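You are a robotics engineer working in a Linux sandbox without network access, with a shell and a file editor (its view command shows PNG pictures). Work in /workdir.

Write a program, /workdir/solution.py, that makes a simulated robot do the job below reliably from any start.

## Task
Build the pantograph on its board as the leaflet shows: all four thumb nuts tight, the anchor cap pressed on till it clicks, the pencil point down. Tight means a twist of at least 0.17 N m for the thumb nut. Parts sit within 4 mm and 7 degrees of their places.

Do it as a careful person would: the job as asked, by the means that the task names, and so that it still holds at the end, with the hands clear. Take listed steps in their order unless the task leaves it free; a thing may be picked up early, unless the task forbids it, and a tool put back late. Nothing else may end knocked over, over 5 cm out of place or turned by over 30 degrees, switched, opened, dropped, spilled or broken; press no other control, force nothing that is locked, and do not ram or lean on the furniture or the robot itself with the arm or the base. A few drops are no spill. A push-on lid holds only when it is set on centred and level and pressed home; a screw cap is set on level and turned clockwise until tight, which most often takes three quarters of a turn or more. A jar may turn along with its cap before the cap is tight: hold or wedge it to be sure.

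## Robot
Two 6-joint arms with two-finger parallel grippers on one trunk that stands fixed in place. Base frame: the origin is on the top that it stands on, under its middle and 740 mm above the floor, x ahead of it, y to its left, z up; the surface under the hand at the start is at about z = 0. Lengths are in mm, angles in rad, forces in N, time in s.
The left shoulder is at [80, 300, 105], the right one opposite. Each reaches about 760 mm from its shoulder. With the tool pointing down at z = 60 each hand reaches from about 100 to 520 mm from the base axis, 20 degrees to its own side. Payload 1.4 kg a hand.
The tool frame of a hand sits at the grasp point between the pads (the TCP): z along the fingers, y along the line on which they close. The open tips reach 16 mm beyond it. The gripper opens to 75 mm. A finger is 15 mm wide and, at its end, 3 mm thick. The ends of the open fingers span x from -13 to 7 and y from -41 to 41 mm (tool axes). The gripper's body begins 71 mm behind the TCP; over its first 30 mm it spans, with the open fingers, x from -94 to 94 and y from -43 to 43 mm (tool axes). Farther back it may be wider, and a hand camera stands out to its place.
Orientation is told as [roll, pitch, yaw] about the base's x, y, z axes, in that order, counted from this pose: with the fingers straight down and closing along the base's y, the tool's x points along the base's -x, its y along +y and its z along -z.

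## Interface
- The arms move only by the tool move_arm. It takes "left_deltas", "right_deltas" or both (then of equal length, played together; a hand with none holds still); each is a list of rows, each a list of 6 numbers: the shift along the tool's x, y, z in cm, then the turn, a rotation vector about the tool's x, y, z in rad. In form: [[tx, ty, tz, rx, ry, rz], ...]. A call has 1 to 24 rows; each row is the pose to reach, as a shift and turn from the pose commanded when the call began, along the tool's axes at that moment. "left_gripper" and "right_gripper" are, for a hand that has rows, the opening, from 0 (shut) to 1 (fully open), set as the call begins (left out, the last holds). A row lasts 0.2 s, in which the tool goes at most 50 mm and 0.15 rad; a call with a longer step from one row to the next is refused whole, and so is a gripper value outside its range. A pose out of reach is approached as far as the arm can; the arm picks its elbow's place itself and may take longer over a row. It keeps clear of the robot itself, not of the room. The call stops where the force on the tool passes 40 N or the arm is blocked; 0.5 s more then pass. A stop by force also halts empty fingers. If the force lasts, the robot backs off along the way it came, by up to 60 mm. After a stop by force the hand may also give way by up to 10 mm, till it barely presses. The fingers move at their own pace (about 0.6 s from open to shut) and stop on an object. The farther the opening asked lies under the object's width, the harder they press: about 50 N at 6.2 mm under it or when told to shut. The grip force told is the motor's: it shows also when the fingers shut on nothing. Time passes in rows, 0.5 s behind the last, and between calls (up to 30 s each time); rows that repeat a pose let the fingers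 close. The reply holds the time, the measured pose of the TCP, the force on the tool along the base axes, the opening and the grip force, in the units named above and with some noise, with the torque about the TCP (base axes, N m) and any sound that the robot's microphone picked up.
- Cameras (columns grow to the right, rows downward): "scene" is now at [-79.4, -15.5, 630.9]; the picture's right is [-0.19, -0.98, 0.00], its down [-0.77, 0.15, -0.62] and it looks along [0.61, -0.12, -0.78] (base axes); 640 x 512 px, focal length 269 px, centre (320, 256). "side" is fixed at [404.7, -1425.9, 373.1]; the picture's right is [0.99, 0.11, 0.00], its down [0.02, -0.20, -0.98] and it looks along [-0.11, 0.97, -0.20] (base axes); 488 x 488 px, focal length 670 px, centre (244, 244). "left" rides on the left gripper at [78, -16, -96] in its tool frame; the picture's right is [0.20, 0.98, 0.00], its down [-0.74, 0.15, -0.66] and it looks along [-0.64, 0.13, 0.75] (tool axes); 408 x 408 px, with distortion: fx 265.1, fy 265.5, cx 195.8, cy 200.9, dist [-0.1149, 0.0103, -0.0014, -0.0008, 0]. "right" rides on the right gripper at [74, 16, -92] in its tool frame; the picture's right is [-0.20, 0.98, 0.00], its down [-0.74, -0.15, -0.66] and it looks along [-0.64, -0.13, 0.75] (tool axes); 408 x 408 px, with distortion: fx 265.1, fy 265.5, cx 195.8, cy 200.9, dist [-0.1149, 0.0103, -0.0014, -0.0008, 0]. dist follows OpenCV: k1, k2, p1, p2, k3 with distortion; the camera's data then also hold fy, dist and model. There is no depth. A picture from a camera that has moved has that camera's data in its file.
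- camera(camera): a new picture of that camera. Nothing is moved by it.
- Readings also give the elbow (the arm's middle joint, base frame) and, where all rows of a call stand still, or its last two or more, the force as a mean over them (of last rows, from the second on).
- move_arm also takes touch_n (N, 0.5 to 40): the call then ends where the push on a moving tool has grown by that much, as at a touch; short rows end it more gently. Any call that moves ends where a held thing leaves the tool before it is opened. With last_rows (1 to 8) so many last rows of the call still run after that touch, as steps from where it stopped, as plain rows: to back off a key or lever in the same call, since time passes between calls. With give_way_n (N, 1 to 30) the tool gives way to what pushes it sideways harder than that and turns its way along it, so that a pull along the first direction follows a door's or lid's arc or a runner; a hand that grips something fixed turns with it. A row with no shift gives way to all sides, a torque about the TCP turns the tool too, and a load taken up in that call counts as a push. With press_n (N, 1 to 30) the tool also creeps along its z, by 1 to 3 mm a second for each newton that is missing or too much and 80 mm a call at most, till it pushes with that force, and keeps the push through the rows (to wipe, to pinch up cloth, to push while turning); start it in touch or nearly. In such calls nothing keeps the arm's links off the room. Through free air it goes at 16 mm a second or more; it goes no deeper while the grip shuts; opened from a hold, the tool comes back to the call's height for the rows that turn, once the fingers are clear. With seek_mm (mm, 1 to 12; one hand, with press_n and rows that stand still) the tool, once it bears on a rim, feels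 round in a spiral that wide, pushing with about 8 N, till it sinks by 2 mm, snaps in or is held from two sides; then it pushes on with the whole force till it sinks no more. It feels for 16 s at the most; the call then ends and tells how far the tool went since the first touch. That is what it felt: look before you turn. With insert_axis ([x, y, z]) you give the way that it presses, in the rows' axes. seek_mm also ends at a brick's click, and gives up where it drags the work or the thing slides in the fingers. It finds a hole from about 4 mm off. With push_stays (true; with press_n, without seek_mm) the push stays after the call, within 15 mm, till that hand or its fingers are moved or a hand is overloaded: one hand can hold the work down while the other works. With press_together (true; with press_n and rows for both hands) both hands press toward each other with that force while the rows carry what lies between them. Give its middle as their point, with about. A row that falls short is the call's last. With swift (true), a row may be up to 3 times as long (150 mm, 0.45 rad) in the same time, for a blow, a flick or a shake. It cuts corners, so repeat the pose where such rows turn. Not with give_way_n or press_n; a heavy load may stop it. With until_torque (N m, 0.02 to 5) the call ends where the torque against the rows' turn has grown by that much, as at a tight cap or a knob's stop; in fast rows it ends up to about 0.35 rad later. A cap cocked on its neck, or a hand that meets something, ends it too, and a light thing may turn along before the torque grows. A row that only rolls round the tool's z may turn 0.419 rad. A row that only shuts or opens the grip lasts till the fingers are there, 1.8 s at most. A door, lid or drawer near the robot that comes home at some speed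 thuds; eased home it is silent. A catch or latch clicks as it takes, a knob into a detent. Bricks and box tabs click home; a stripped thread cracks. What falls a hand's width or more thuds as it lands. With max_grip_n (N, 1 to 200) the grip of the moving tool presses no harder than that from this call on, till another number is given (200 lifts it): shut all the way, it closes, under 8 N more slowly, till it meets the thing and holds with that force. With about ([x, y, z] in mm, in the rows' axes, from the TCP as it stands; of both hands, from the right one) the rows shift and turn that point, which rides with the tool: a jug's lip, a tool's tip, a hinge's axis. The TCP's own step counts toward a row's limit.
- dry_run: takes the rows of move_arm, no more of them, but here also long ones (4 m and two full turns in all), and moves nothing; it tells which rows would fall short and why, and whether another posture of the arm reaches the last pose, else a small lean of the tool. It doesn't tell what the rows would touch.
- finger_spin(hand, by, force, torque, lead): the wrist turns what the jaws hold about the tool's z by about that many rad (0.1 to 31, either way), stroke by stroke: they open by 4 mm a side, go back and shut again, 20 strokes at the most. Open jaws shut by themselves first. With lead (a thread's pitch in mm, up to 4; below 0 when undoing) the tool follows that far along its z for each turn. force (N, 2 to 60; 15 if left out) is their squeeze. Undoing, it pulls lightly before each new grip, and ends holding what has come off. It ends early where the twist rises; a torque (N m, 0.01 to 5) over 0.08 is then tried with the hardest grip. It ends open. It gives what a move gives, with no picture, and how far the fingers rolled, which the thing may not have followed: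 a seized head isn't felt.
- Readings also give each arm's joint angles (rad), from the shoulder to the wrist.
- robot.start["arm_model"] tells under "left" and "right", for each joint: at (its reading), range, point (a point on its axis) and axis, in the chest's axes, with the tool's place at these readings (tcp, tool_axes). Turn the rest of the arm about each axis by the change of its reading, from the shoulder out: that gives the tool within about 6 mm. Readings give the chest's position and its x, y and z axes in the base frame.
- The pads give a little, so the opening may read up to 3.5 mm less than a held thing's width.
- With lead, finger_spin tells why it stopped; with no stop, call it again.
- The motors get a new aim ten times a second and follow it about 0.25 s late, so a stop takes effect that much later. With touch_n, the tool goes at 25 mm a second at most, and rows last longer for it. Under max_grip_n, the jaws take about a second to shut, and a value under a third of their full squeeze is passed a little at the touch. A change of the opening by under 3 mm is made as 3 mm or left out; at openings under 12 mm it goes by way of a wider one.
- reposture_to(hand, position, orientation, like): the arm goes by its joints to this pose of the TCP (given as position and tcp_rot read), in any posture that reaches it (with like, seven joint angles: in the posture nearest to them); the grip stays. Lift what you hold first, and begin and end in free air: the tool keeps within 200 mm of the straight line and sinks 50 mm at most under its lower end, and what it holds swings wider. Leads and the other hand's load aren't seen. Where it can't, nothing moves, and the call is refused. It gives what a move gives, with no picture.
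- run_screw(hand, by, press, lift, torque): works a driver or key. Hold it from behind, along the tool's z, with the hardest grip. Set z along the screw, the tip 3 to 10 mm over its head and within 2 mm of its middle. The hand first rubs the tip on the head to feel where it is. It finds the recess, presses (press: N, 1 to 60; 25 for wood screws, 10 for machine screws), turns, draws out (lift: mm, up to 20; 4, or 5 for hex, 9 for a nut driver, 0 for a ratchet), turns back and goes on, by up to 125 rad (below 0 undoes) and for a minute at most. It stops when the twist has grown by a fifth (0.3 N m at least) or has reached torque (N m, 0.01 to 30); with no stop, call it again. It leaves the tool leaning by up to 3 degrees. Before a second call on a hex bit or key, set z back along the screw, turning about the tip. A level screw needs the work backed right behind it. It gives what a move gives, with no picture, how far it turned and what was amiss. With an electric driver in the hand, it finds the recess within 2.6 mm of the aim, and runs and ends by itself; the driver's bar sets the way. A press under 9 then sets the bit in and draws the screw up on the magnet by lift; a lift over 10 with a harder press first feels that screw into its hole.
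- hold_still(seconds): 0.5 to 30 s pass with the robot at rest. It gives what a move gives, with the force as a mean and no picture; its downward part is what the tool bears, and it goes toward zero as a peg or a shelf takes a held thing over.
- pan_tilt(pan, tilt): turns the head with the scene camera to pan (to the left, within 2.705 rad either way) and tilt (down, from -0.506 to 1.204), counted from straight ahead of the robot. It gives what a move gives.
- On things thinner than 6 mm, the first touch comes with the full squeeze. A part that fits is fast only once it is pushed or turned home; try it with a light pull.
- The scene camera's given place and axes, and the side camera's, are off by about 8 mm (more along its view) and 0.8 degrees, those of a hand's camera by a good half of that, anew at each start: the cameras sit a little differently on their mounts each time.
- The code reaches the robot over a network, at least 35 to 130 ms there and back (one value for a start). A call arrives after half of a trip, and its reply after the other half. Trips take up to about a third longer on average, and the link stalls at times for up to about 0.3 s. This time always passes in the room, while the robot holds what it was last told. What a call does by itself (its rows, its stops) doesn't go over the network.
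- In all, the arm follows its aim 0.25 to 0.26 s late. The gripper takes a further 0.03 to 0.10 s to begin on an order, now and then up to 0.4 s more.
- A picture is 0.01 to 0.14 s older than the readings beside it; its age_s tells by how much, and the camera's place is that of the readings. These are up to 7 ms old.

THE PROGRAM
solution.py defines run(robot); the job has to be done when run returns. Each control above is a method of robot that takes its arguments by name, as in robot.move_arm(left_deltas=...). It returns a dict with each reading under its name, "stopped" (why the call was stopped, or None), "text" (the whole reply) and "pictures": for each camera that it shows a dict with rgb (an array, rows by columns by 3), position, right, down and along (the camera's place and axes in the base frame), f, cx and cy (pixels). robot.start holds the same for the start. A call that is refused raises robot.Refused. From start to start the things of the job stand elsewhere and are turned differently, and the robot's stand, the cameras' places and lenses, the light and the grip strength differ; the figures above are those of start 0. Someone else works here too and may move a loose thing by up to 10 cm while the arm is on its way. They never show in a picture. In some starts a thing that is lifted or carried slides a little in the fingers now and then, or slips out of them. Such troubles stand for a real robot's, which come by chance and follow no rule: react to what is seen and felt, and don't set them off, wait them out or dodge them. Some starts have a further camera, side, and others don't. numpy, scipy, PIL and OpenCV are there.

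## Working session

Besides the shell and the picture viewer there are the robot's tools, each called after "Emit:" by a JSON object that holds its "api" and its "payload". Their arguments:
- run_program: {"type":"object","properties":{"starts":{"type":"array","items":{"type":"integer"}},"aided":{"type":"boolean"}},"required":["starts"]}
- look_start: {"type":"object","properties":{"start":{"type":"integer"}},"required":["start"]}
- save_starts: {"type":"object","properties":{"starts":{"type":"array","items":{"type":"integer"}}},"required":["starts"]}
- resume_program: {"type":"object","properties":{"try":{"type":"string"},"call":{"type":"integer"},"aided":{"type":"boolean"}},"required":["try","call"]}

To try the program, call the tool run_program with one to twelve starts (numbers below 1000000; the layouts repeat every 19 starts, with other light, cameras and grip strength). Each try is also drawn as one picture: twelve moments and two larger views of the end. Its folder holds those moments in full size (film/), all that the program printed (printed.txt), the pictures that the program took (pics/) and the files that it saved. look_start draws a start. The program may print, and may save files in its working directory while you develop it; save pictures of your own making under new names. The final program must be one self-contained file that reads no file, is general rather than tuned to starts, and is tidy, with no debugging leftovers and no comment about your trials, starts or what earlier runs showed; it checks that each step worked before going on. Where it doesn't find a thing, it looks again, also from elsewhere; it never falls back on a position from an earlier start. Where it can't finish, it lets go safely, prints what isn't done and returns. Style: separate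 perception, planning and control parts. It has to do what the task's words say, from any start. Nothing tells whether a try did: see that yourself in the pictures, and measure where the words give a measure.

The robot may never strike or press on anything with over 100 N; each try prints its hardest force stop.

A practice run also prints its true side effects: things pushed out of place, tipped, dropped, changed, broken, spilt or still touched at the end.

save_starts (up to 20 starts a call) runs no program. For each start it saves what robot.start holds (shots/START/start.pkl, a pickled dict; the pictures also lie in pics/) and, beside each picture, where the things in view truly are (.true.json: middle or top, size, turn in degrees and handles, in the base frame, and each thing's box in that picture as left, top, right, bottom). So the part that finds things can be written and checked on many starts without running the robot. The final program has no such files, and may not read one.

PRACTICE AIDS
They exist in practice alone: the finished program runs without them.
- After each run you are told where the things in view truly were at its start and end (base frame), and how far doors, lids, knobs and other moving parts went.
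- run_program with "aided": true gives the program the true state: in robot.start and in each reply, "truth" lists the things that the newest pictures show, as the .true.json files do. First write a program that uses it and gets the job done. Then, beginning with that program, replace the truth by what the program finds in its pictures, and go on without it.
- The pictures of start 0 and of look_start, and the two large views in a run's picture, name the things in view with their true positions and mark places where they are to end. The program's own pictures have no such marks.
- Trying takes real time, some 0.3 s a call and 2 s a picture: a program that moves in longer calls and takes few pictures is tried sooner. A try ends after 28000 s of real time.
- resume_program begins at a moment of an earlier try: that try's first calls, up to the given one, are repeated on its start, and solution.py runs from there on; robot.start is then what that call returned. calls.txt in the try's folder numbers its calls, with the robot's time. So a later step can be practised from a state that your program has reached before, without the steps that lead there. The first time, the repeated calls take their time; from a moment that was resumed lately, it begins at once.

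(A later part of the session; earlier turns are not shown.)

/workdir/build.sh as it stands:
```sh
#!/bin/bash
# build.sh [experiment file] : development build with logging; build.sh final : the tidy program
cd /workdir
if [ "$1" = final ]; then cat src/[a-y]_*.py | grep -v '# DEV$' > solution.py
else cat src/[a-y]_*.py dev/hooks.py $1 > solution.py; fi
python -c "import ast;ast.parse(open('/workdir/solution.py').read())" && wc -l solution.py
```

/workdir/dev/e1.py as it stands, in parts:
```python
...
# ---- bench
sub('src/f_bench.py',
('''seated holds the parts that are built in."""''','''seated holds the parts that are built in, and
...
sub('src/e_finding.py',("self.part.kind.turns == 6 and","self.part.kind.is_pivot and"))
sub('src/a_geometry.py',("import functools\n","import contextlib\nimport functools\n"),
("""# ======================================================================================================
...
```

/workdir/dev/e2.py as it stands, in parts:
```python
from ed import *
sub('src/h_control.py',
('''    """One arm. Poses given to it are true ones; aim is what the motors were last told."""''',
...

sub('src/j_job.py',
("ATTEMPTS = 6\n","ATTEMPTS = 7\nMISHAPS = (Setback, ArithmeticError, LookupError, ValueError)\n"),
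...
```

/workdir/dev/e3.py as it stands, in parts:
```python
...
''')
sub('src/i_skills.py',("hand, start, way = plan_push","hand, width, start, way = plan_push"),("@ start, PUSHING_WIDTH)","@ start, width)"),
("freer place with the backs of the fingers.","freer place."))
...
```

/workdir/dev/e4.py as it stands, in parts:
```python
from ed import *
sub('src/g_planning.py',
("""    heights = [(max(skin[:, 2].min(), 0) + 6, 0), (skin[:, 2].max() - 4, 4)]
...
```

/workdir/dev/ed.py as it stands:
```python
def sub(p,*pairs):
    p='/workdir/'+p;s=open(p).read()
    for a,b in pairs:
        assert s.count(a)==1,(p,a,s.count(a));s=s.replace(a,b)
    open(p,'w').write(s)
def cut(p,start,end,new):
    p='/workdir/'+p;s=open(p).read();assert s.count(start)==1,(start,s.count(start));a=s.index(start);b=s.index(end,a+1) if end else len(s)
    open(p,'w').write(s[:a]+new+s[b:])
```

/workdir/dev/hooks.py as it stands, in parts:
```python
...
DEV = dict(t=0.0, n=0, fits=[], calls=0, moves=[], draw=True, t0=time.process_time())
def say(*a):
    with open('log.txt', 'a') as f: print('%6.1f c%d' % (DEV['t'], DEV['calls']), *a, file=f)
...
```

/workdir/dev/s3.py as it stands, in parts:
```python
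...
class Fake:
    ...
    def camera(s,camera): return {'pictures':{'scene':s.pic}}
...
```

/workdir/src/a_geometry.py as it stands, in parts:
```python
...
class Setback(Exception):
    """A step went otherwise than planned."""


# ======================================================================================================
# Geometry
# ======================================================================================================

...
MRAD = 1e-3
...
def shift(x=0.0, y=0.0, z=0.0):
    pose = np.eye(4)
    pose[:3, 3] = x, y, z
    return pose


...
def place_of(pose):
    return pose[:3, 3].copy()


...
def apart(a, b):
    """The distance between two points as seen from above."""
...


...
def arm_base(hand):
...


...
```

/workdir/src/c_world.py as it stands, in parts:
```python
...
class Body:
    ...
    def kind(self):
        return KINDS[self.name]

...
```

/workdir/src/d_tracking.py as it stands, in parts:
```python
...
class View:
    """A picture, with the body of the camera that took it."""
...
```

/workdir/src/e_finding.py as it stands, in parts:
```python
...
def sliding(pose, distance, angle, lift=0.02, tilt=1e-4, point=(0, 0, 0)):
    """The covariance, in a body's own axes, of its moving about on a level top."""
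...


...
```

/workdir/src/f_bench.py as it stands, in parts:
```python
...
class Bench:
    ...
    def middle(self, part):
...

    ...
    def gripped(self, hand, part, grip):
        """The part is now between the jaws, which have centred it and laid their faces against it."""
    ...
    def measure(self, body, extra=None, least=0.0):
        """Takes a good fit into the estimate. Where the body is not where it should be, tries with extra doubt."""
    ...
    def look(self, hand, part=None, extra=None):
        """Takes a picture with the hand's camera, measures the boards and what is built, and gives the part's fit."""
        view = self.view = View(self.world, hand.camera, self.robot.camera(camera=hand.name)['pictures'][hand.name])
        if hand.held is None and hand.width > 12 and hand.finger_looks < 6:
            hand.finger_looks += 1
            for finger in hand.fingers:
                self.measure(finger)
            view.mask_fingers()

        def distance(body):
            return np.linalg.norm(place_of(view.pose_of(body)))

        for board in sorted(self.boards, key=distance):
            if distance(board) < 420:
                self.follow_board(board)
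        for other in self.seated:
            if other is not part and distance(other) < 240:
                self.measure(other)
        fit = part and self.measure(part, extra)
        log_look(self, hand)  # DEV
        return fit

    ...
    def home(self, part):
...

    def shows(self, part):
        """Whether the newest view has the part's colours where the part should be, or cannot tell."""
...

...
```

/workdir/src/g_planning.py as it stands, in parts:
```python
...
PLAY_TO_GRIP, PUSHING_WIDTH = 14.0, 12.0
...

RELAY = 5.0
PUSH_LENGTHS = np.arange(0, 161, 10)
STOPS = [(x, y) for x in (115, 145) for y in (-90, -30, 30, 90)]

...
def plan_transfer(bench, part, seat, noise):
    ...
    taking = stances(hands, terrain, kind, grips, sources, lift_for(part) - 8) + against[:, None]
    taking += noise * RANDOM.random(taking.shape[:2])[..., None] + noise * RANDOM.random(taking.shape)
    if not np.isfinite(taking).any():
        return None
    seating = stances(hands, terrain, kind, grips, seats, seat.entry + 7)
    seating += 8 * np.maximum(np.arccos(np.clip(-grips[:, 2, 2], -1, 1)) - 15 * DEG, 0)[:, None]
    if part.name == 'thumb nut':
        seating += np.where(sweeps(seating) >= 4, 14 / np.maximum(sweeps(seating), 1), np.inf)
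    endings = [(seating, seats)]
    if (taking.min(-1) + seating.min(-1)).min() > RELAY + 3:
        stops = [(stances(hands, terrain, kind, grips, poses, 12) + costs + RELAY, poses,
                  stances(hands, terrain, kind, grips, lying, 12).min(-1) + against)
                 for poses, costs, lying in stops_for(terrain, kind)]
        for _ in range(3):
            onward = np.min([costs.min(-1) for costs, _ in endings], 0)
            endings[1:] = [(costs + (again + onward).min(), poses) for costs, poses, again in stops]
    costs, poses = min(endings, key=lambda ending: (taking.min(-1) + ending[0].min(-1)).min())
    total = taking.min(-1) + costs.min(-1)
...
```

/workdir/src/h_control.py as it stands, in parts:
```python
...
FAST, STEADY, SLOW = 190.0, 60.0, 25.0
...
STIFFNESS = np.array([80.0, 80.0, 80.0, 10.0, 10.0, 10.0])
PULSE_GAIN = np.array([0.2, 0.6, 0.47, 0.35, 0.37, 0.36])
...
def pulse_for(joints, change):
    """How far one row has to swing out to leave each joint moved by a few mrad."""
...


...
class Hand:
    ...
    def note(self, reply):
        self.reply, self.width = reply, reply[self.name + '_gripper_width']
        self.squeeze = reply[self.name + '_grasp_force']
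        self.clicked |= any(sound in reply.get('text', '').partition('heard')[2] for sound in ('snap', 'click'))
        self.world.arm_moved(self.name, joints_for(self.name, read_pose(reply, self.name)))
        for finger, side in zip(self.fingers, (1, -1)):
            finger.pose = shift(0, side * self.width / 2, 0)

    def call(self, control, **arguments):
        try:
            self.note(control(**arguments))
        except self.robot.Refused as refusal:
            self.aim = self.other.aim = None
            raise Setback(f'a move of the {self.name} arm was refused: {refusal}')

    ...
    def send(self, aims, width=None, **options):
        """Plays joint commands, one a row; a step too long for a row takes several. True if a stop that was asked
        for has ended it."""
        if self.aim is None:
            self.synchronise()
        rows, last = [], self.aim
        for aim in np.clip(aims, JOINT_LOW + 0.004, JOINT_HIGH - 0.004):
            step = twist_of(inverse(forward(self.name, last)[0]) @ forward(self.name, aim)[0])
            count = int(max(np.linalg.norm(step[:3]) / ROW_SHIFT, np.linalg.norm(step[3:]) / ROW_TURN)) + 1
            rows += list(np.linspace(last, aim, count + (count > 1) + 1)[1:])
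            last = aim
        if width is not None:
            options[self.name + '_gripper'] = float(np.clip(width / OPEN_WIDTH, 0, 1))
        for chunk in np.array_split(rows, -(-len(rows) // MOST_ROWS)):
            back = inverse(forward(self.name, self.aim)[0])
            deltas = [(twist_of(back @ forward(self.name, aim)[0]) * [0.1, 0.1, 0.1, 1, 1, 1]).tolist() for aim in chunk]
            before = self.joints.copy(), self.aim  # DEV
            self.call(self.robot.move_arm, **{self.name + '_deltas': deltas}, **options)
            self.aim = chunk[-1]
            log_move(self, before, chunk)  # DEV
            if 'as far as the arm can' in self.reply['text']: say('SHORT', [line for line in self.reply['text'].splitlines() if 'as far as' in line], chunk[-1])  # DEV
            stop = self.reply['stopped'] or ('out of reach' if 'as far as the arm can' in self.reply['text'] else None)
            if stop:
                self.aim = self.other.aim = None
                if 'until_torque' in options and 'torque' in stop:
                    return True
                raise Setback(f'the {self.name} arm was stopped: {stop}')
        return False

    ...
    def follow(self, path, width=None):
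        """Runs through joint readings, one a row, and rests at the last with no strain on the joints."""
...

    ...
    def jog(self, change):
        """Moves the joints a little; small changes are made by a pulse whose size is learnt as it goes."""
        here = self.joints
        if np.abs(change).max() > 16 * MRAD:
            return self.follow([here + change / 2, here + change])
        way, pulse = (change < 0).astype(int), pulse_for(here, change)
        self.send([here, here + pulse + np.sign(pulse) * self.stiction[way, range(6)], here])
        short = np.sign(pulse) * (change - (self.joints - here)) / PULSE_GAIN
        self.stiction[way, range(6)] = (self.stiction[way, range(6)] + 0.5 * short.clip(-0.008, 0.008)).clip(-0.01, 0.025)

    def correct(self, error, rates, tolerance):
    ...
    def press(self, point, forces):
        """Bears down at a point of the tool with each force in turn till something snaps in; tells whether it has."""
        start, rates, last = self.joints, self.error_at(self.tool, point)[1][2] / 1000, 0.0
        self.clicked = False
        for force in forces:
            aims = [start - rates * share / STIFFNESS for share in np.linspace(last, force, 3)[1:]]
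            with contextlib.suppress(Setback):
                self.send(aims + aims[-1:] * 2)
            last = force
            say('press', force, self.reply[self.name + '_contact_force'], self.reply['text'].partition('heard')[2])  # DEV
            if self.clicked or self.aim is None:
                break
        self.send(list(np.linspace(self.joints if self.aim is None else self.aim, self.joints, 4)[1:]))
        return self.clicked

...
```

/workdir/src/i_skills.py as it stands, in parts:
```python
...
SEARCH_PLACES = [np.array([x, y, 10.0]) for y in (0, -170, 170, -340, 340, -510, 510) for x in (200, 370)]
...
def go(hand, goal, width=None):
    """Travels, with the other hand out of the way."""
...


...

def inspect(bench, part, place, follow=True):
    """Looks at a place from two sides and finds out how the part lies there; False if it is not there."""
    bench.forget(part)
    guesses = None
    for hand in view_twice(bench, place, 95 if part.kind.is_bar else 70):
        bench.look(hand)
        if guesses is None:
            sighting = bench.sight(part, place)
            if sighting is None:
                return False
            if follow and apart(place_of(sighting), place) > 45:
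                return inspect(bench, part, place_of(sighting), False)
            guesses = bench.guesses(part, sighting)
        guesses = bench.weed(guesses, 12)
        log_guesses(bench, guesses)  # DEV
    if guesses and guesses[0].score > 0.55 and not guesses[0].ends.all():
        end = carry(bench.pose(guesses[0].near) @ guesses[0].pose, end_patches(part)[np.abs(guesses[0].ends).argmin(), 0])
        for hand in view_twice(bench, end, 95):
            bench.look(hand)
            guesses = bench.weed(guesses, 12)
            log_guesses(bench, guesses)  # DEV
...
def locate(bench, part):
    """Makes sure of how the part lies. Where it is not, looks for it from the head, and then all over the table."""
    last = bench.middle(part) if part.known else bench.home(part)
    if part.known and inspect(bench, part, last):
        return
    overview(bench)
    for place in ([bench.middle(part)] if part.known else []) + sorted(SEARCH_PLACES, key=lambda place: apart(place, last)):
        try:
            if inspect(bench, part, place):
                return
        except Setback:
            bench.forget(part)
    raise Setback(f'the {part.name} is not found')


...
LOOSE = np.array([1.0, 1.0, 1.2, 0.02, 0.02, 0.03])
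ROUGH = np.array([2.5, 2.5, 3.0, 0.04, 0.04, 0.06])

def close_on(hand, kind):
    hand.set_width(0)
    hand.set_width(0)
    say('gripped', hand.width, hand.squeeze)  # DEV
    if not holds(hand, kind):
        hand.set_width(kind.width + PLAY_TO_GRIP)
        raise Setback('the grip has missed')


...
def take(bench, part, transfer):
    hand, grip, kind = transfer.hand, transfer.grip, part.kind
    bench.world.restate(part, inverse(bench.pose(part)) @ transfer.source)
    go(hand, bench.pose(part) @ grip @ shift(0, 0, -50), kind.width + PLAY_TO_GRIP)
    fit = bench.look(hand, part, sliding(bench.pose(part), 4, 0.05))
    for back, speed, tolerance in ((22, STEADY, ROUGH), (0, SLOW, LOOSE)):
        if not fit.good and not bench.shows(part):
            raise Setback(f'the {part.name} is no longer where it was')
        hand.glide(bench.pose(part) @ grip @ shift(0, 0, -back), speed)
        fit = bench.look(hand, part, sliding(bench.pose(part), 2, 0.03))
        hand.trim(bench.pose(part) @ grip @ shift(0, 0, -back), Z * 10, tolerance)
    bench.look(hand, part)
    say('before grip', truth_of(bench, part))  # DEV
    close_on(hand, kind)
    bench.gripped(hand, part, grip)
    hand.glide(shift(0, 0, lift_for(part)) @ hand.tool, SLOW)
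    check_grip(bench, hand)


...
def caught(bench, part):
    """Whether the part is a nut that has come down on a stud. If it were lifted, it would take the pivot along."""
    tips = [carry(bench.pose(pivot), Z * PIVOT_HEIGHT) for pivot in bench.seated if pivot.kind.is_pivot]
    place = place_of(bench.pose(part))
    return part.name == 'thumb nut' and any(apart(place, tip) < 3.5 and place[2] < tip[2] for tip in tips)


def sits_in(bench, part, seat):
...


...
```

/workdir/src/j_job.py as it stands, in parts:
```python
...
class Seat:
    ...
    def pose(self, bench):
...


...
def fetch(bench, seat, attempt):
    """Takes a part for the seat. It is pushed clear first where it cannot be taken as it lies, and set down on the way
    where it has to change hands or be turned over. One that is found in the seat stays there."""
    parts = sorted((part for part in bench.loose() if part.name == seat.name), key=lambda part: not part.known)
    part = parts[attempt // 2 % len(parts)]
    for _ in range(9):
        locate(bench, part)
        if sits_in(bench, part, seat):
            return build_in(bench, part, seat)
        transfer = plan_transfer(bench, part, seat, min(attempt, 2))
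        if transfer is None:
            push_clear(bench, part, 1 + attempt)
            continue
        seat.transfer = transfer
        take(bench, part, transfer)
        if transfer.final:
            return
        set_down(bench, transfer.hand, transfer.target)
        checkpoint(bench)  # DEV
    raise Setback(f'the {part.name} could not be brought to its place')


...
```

```bash
cd /workdir/dev; python - <<'E'
from ed import *
sub('src/a_geometry.py',('''    """A step went otherwise than planned."""
''','''    """A step went otherwise than planned."""


class OutOfReach(Setback):
    """An arm was told a pose that it may not take."""
'''))
sub('src/h_control.py',
('''        self.clicked |= any(sound in reply.get('text', '').partition('heard')[2] for sound in ('snap', 'click'))
''','''        self.listen(reply)
'''),
('''    def call(self, control, **arguments):''','''    def listen(self, reply):
        self.clicked |= any(sound in reply.get('text', '').partition('heard')[2] for sound in ('snap', 'click'))
        if 'heard' in reply.get('text', ''): say('HEARD', reply['text'].partition('heard')[2][:60])  # DEV

    def call(self, control, **arguments):'''),
('''            stop = self.reply['stopped'] or ('out of reach' if 'as far as the arm can' in self.reply['text'] else None)
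            if stop:
                self.aim = self.other.aim = None
                if 'until_torque' in options and 'torque' in stop:
''','''            stop = self.reply['stopped']
            if stop or 'as far as the arm can' in self.reply['text']:
                self.aim = self.other.aim = None
                if not stop:
                    raise OutOfReach(f'the {self.name} arm has fallen short')
                if 'until_torque' in options and 'torque' in stop:
'''),
('''        if np.abs(change).max() > 16 * MRAD:
            return self.follow([here + change / 2, here + change])
        way, pulse = (change < 0).astype(int), pulse_for(here, change)
        self.send([here, here + pulse + np.sign(pulse) * self.stiction[way, range(6)], here])
        short = np.sign(pulse) * (change - (self.joints - here)) / PULSE_GAIN
        self.stiction[way, range(6)] = (self.stiction[way, range(6)] + 0.5 * short.clip(-0.008, 0.008)).clip(-0.01, 0.025)
''','''        with contextlib.suppress(OutOfReach):
            if np.abs(change).max() > 16 * MRAD:
                return self.follow([here + change / 2, here + change])
            ways, pulse = ((change < 0).astype(int), range(6)), pulse_for(here, change)
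            self.send([here, here + pulse + np.sign(pulse) * self.stiction[ways], here])
            short = np.sign(pulse) * (change - (self.joints - here)) / PULSE_GAIN
            self.stiction[ways] = (self.stiction[ways] + 0.5 * short.clip(-0.008, 0.008)).clip(-0.01, 0.025)
'''),
('''        self.clicked = False
        for force in forces:
            aims''','''        for force in forces:
            if self.clicked or (last and self.aim is None):
                break
            aims'''),
('''            if self.clicked or self.aim is None:
                break
        self.send(list''','''        self.send(list'''),
)
sub('src/f_bench.py',
('''        view = self.view = View(self.world, hand.camera, self.robot.camera(camera=hand.name)['pictures'][hand.name])
''','''        reply = self.robot.camera(camera=hand.name)
        hand.listen(reply)
        view = self.view = View(self.world, hand.camera, reply['pictures'][hand.name])
'''))
sub('src/i_skills.py',
('''def inspect(bench, part, place, follow=True):
    """Looks at a place from two sides and finds out how the part lies there; False if it is not there."""''',
'''def inspect(bench, part, place, leads=2):
    """Looks at a place from two sides and finds out how the part lies there; False if it is not there. If it is sighted
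    farther off, that lead is followed."""'''),
('''            if follow and apart(place_of(sighting), place) > 45:
                return inspect(bench, part, place_of(sighting), False)
''','''            if apart(place_of(sighting), place) > (45 if leads else 70):
                return leads > 0 and inspect(bench, part, place_of(sighting), leads - 1)
'''),
('''    for place in ([bench.middle(part)] if part.known else []) + sorted(SEARCH_PLACES, key=lambda place: apart(place, last)):
''','''    places = sorted(SEARCH_PLACES, key=lambda place: min(apart(place, last) + 50, apart(place, bench.home(part))))
    for place in ([bench.middle(part)] if part.known else []) + places:
'''),
('''    go(hand, bench.pose(part) @ grip @ shift(0, 0, -50), kind.width + PLAY_TO_GRIP)
    fit = bench.look(hand, part, sliding(bench.pose(part), 4, 0.05))
    for back, speed, tolerance in ((22, STEADY, ROUGH), (0, SLOW, LOOSE)):
        if not fit.good and not bench.shows(part):
''','''    go(hand, bench.pose(part) @ grip @ shift(0, 0, -50), kind.width + PLAY_TO_GRIP)
    bench.look(hand)
    expected = bench.middle(part)
    fit = bench.measure(part, sliding(bench.pose(part), 4, 0.05))
    for back, speed, tolerance in ((22, STEADY, ROUGH), (0, SLOW, LOOSE)):
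        say('drift %.1f' % apart(bench.middle(part), expected))  # DEV
        if apart(bench.middle(part), expected) > 8 or not (fit.good or bench.shows(part)):
'''),
('''    close_on(hand, kind)
    bench.gripped(hand, part, grip)
''','''    close_on(hand, kind)
    hand.clicked = hand.other.clicked = False
    bench.gripped(hand, part, grip)
'''),
('''    """Whether the part is a nut that has come down on a stud. If it were lifted, it would take the pivot along."""
''','''    """Whether the part is a nut that has come down on a stud, or the cap after its click. If it were lifted, it would
    take the work along."""
    if part.name == 'anchor cap':
        return any(hand.clicked for hand in bench.hands)
'''))
sub('src/j_job.py',
('''        if sits_in(bench, part, seat):
''','''        if sits_in(bench, part, seat) and (part.name != 'anchor cap' or caught(bench, part)):
'''))
sub('src/g_planning.py',
('''    endings = [(seating, seats)]
''','''    if part.name == 'anchor cap':
        levers = np.array([apart(place_of(seats[0]), arm_base(hand.name)) for hand in hands])
        seating += 0.1 * np.maximum(levers - PRESSING_REACH, 0)[:, None, None]
    endings = [(seating, seats)]
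'''),
('''RELAY = 5.0
''','''RELAY = 5.0
PRESSING_REACH = 350.0
'''))
E
cd ..; git diff --no-index --stat old/src_ctx10 src | tail -8; grep -n "def press" -A18 src/h_control.py
```

```text
216:    def press(self, point, forces):
217-        """Bears down at a point of the tool with each force in turn till something snaps in; tells whether it has."""
218-        start, rates, last = self.joints, self.error_at(self.tool, point)[1][2] / 1000, 0.0
219-        for force in forces:
220-            if self.clicked or (last and self.aim is None):
221-                break
222-            aims = [start - rates * share / STIFFNESS for share in np.linspace(last, force, 3)[1:]]
223-            with contextlib.suppress(Setback):
224-                self.send(aims + aims[-1:] * 2)
225-            last = force
226-            say('press', force, self.reply[self.name + '_contact_force'], self.reply['text'].partition('heard')[2])  # DEV
227-        self.send(list(np.linspace(self.joints if self.aim is None else self.aim, self.joints, 4)[1:]))
228-        return self.clicked
229-
230-    def screw(self, centre, angle, step):
231-        """Joint readings that take the tool clockwise round an upright thread, easing in, as far as the arm can go."""
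232-        path = []
233-        for turned in eased(angle, step):
234-            screwed = shift(0, 0, -turned * THREAD_LEAD / (2 * np.pi)) @ about(centre, turn(-Z * turned))bash: git: command not found
```

```bash
cd /workdir/dev; python - <<'E'
from ed import *
sub('src/h_control.py',
('''            if self.clicked or (last and self.aim is None):
                break
            aims = [start - rates * share / STIFFNESS for share in np.linspace(last, force, 3)[1:]]
            with contextlib.suppress(Setback):
                self.send(aims + aims[-1:] * 2)
            last = force
''','''            if self.clicked:
                break
            aims = [start - rates * share / STIFFNESS for share in np.linspace(last, force, 3)[1:]]
            try:
                self.send(aims + aims[-1:] * 2)
            except Setback:
                break
            last = force
'''))
E
cd ..; cat > exp/g1.py <<'E'
def run(robot):
    print(robot.start['text'][-600:])
    print(robot.camera(camera='right')['text'][-300:])
    print([t for t in robot.start.get('truth', []) if t['name']=='anchor cap'])
E
./build.sh exp/g1.py; sed -n 1259,1263p runs/037_start17/calls.txt
```

```text
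2591 solution.py
1259 2314.8 s move_arm
1260 2314.9 s camera
1261 2316.8 s move_arm
1262 2316.9 s camera
1263 2318.5 s move_arm
```

Emit:
{"api": "resume_program", "payload": {"try": "037_start17", "call": 1261, "aided": true}}

```text
start 17: the program ran to its end; ended at 2317 s after 1 calls; force stops 0; side effects: pg cap is still touched; picture: runs/038_start17/film.png
truly, at the start (base frame, mm): pantograph board middle [384.0, -16.0, 23.0], turned -90.0 degrees; pivot middle [241.0, -250.0, 21.0], turned 88.0 degrees; pivot middle [492.0, -278.0, 21.0], turned -157.0 degrees; pivot middle [366.0, -349.0, 34.0], turned -90.0 degrees; tracer pivot middle [366.0, -405.0, 34.0], turned -90.0 degrees; plain long bar middle [431.0, 339.0, 30.0], turned -73.0 degrees; socket bar middle [377.0, 322.0, 37.0], turned -73.0 degrees; short bar middle [324.0, 306.0, 30.0], turned -73.0 degrees; short bar middle [270.0, 290.0, 30.0], turned -73.0 degrees; thick pencil middle [437.0, -349.0, 44.0], turned -90.0 degrees; thumb nut middle [382.0, -231.0, 25.0], turned 75.0 degrees; thumb nut middle [280.0, -465.0, 7.0], turned -43.0 degrees; thumb nut middle [492.0, -393.0, 7.0], turned 83.0 degrees; thumb nut middle [376.0, -290.0, 25.0], turned -55.0 degrees; anchor cap middle [486.0, -244.0, 9.0], turned 96.0 degrees; bar board middle [350.0, 314.0, 13.0], turned -73.0 degrees
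truly, at the end (base frame, mm): pantograph board middle [384.0, -16.0, 23.0], turned -90.0 degrees; pivot middle [389.0, -83.0, 32.0], turned 84.0 degrees; pivot middle [389.0, 52.0, 32.0], turned -156.0 degrees; pivot middle [456.0, -15.0, 32.0], turned 148.0 degrees; tracer pivot middle [322.0, -16.0, 32.0], turned -36.0 degrees; plain long bar middle [389.0, 52.0, 33.0], turned -45.0 degrees; socket bar middle [389.0, -82.0, 48.0], turned -135.0 degrees; short bar middle [356.0, 18.0, 41.0], turned 45.0 degrees; short bar middle [356.0, -49.0, 33.0], turned -45.0 degrees; thick pencil middle [436.0, -350.0, 44.0], turned -90.0 degrees; thumb nut middle [322.0, -16.0, 52.0], turned 178.0 degrees; thumb nut middle [456.0, -15.0, 52.0], turned 68.0 degrees; thumb nut middle [389.0, -83.0, 52.0], turned 171.0 degrees; thumb nut middle [389.0, 52.0, 52.0], turned 10.0 degrees; anchor cap middle [322.0, 119.0, 46.0], turned 164.0 degrees; bar board middle [350.0, 314.0, 13.0], turned -73.0 degrees
ngles: [-1.635, 0.244, 0.0, 1.463, 1.461, 1.574, -0.021]
left_elbow: [55.0, 384.1, 361.0]
right_position: [321.5, 116.7, 61.9]
right_tcp_rot: [-0.012, -0.293, 1.131]
right_contact_force: [-4.4, -5.5, 0.6]
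right_torque: [0.03, -0.07, -0.02]
right_gripper_width: 16.8
right_grasp_force: 49.6
right_joint angles: [1.012, 0.819, 0.0, 0.915, 1.114, 1.548, -0.112]
right_elbow: [173.0, -119.1, 285.1]
right joints allow a turn about the tool's z of: [2.269, -1.92]
chest position: [0.1, 0.0, 105.1]
chest axes: [[1.0, 0.0, 0.0], [0.0, 1.0, 0.0], [0.0, 0.0, 1.0]]
head pan, tilt: [-0.398, 1.002]
heard: snap
taken
[{'name': 'anchor cap', 'centre': [322.0, 119.0, 46.0], 'size': [18.0, 18.0, 18.0], 'yaw': 164.0, 'tilt': 1, 'foot_top_z': [37.0, 56.0]}]
```

```bash
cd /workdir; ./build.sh
```

```text
2587 solution.py
```

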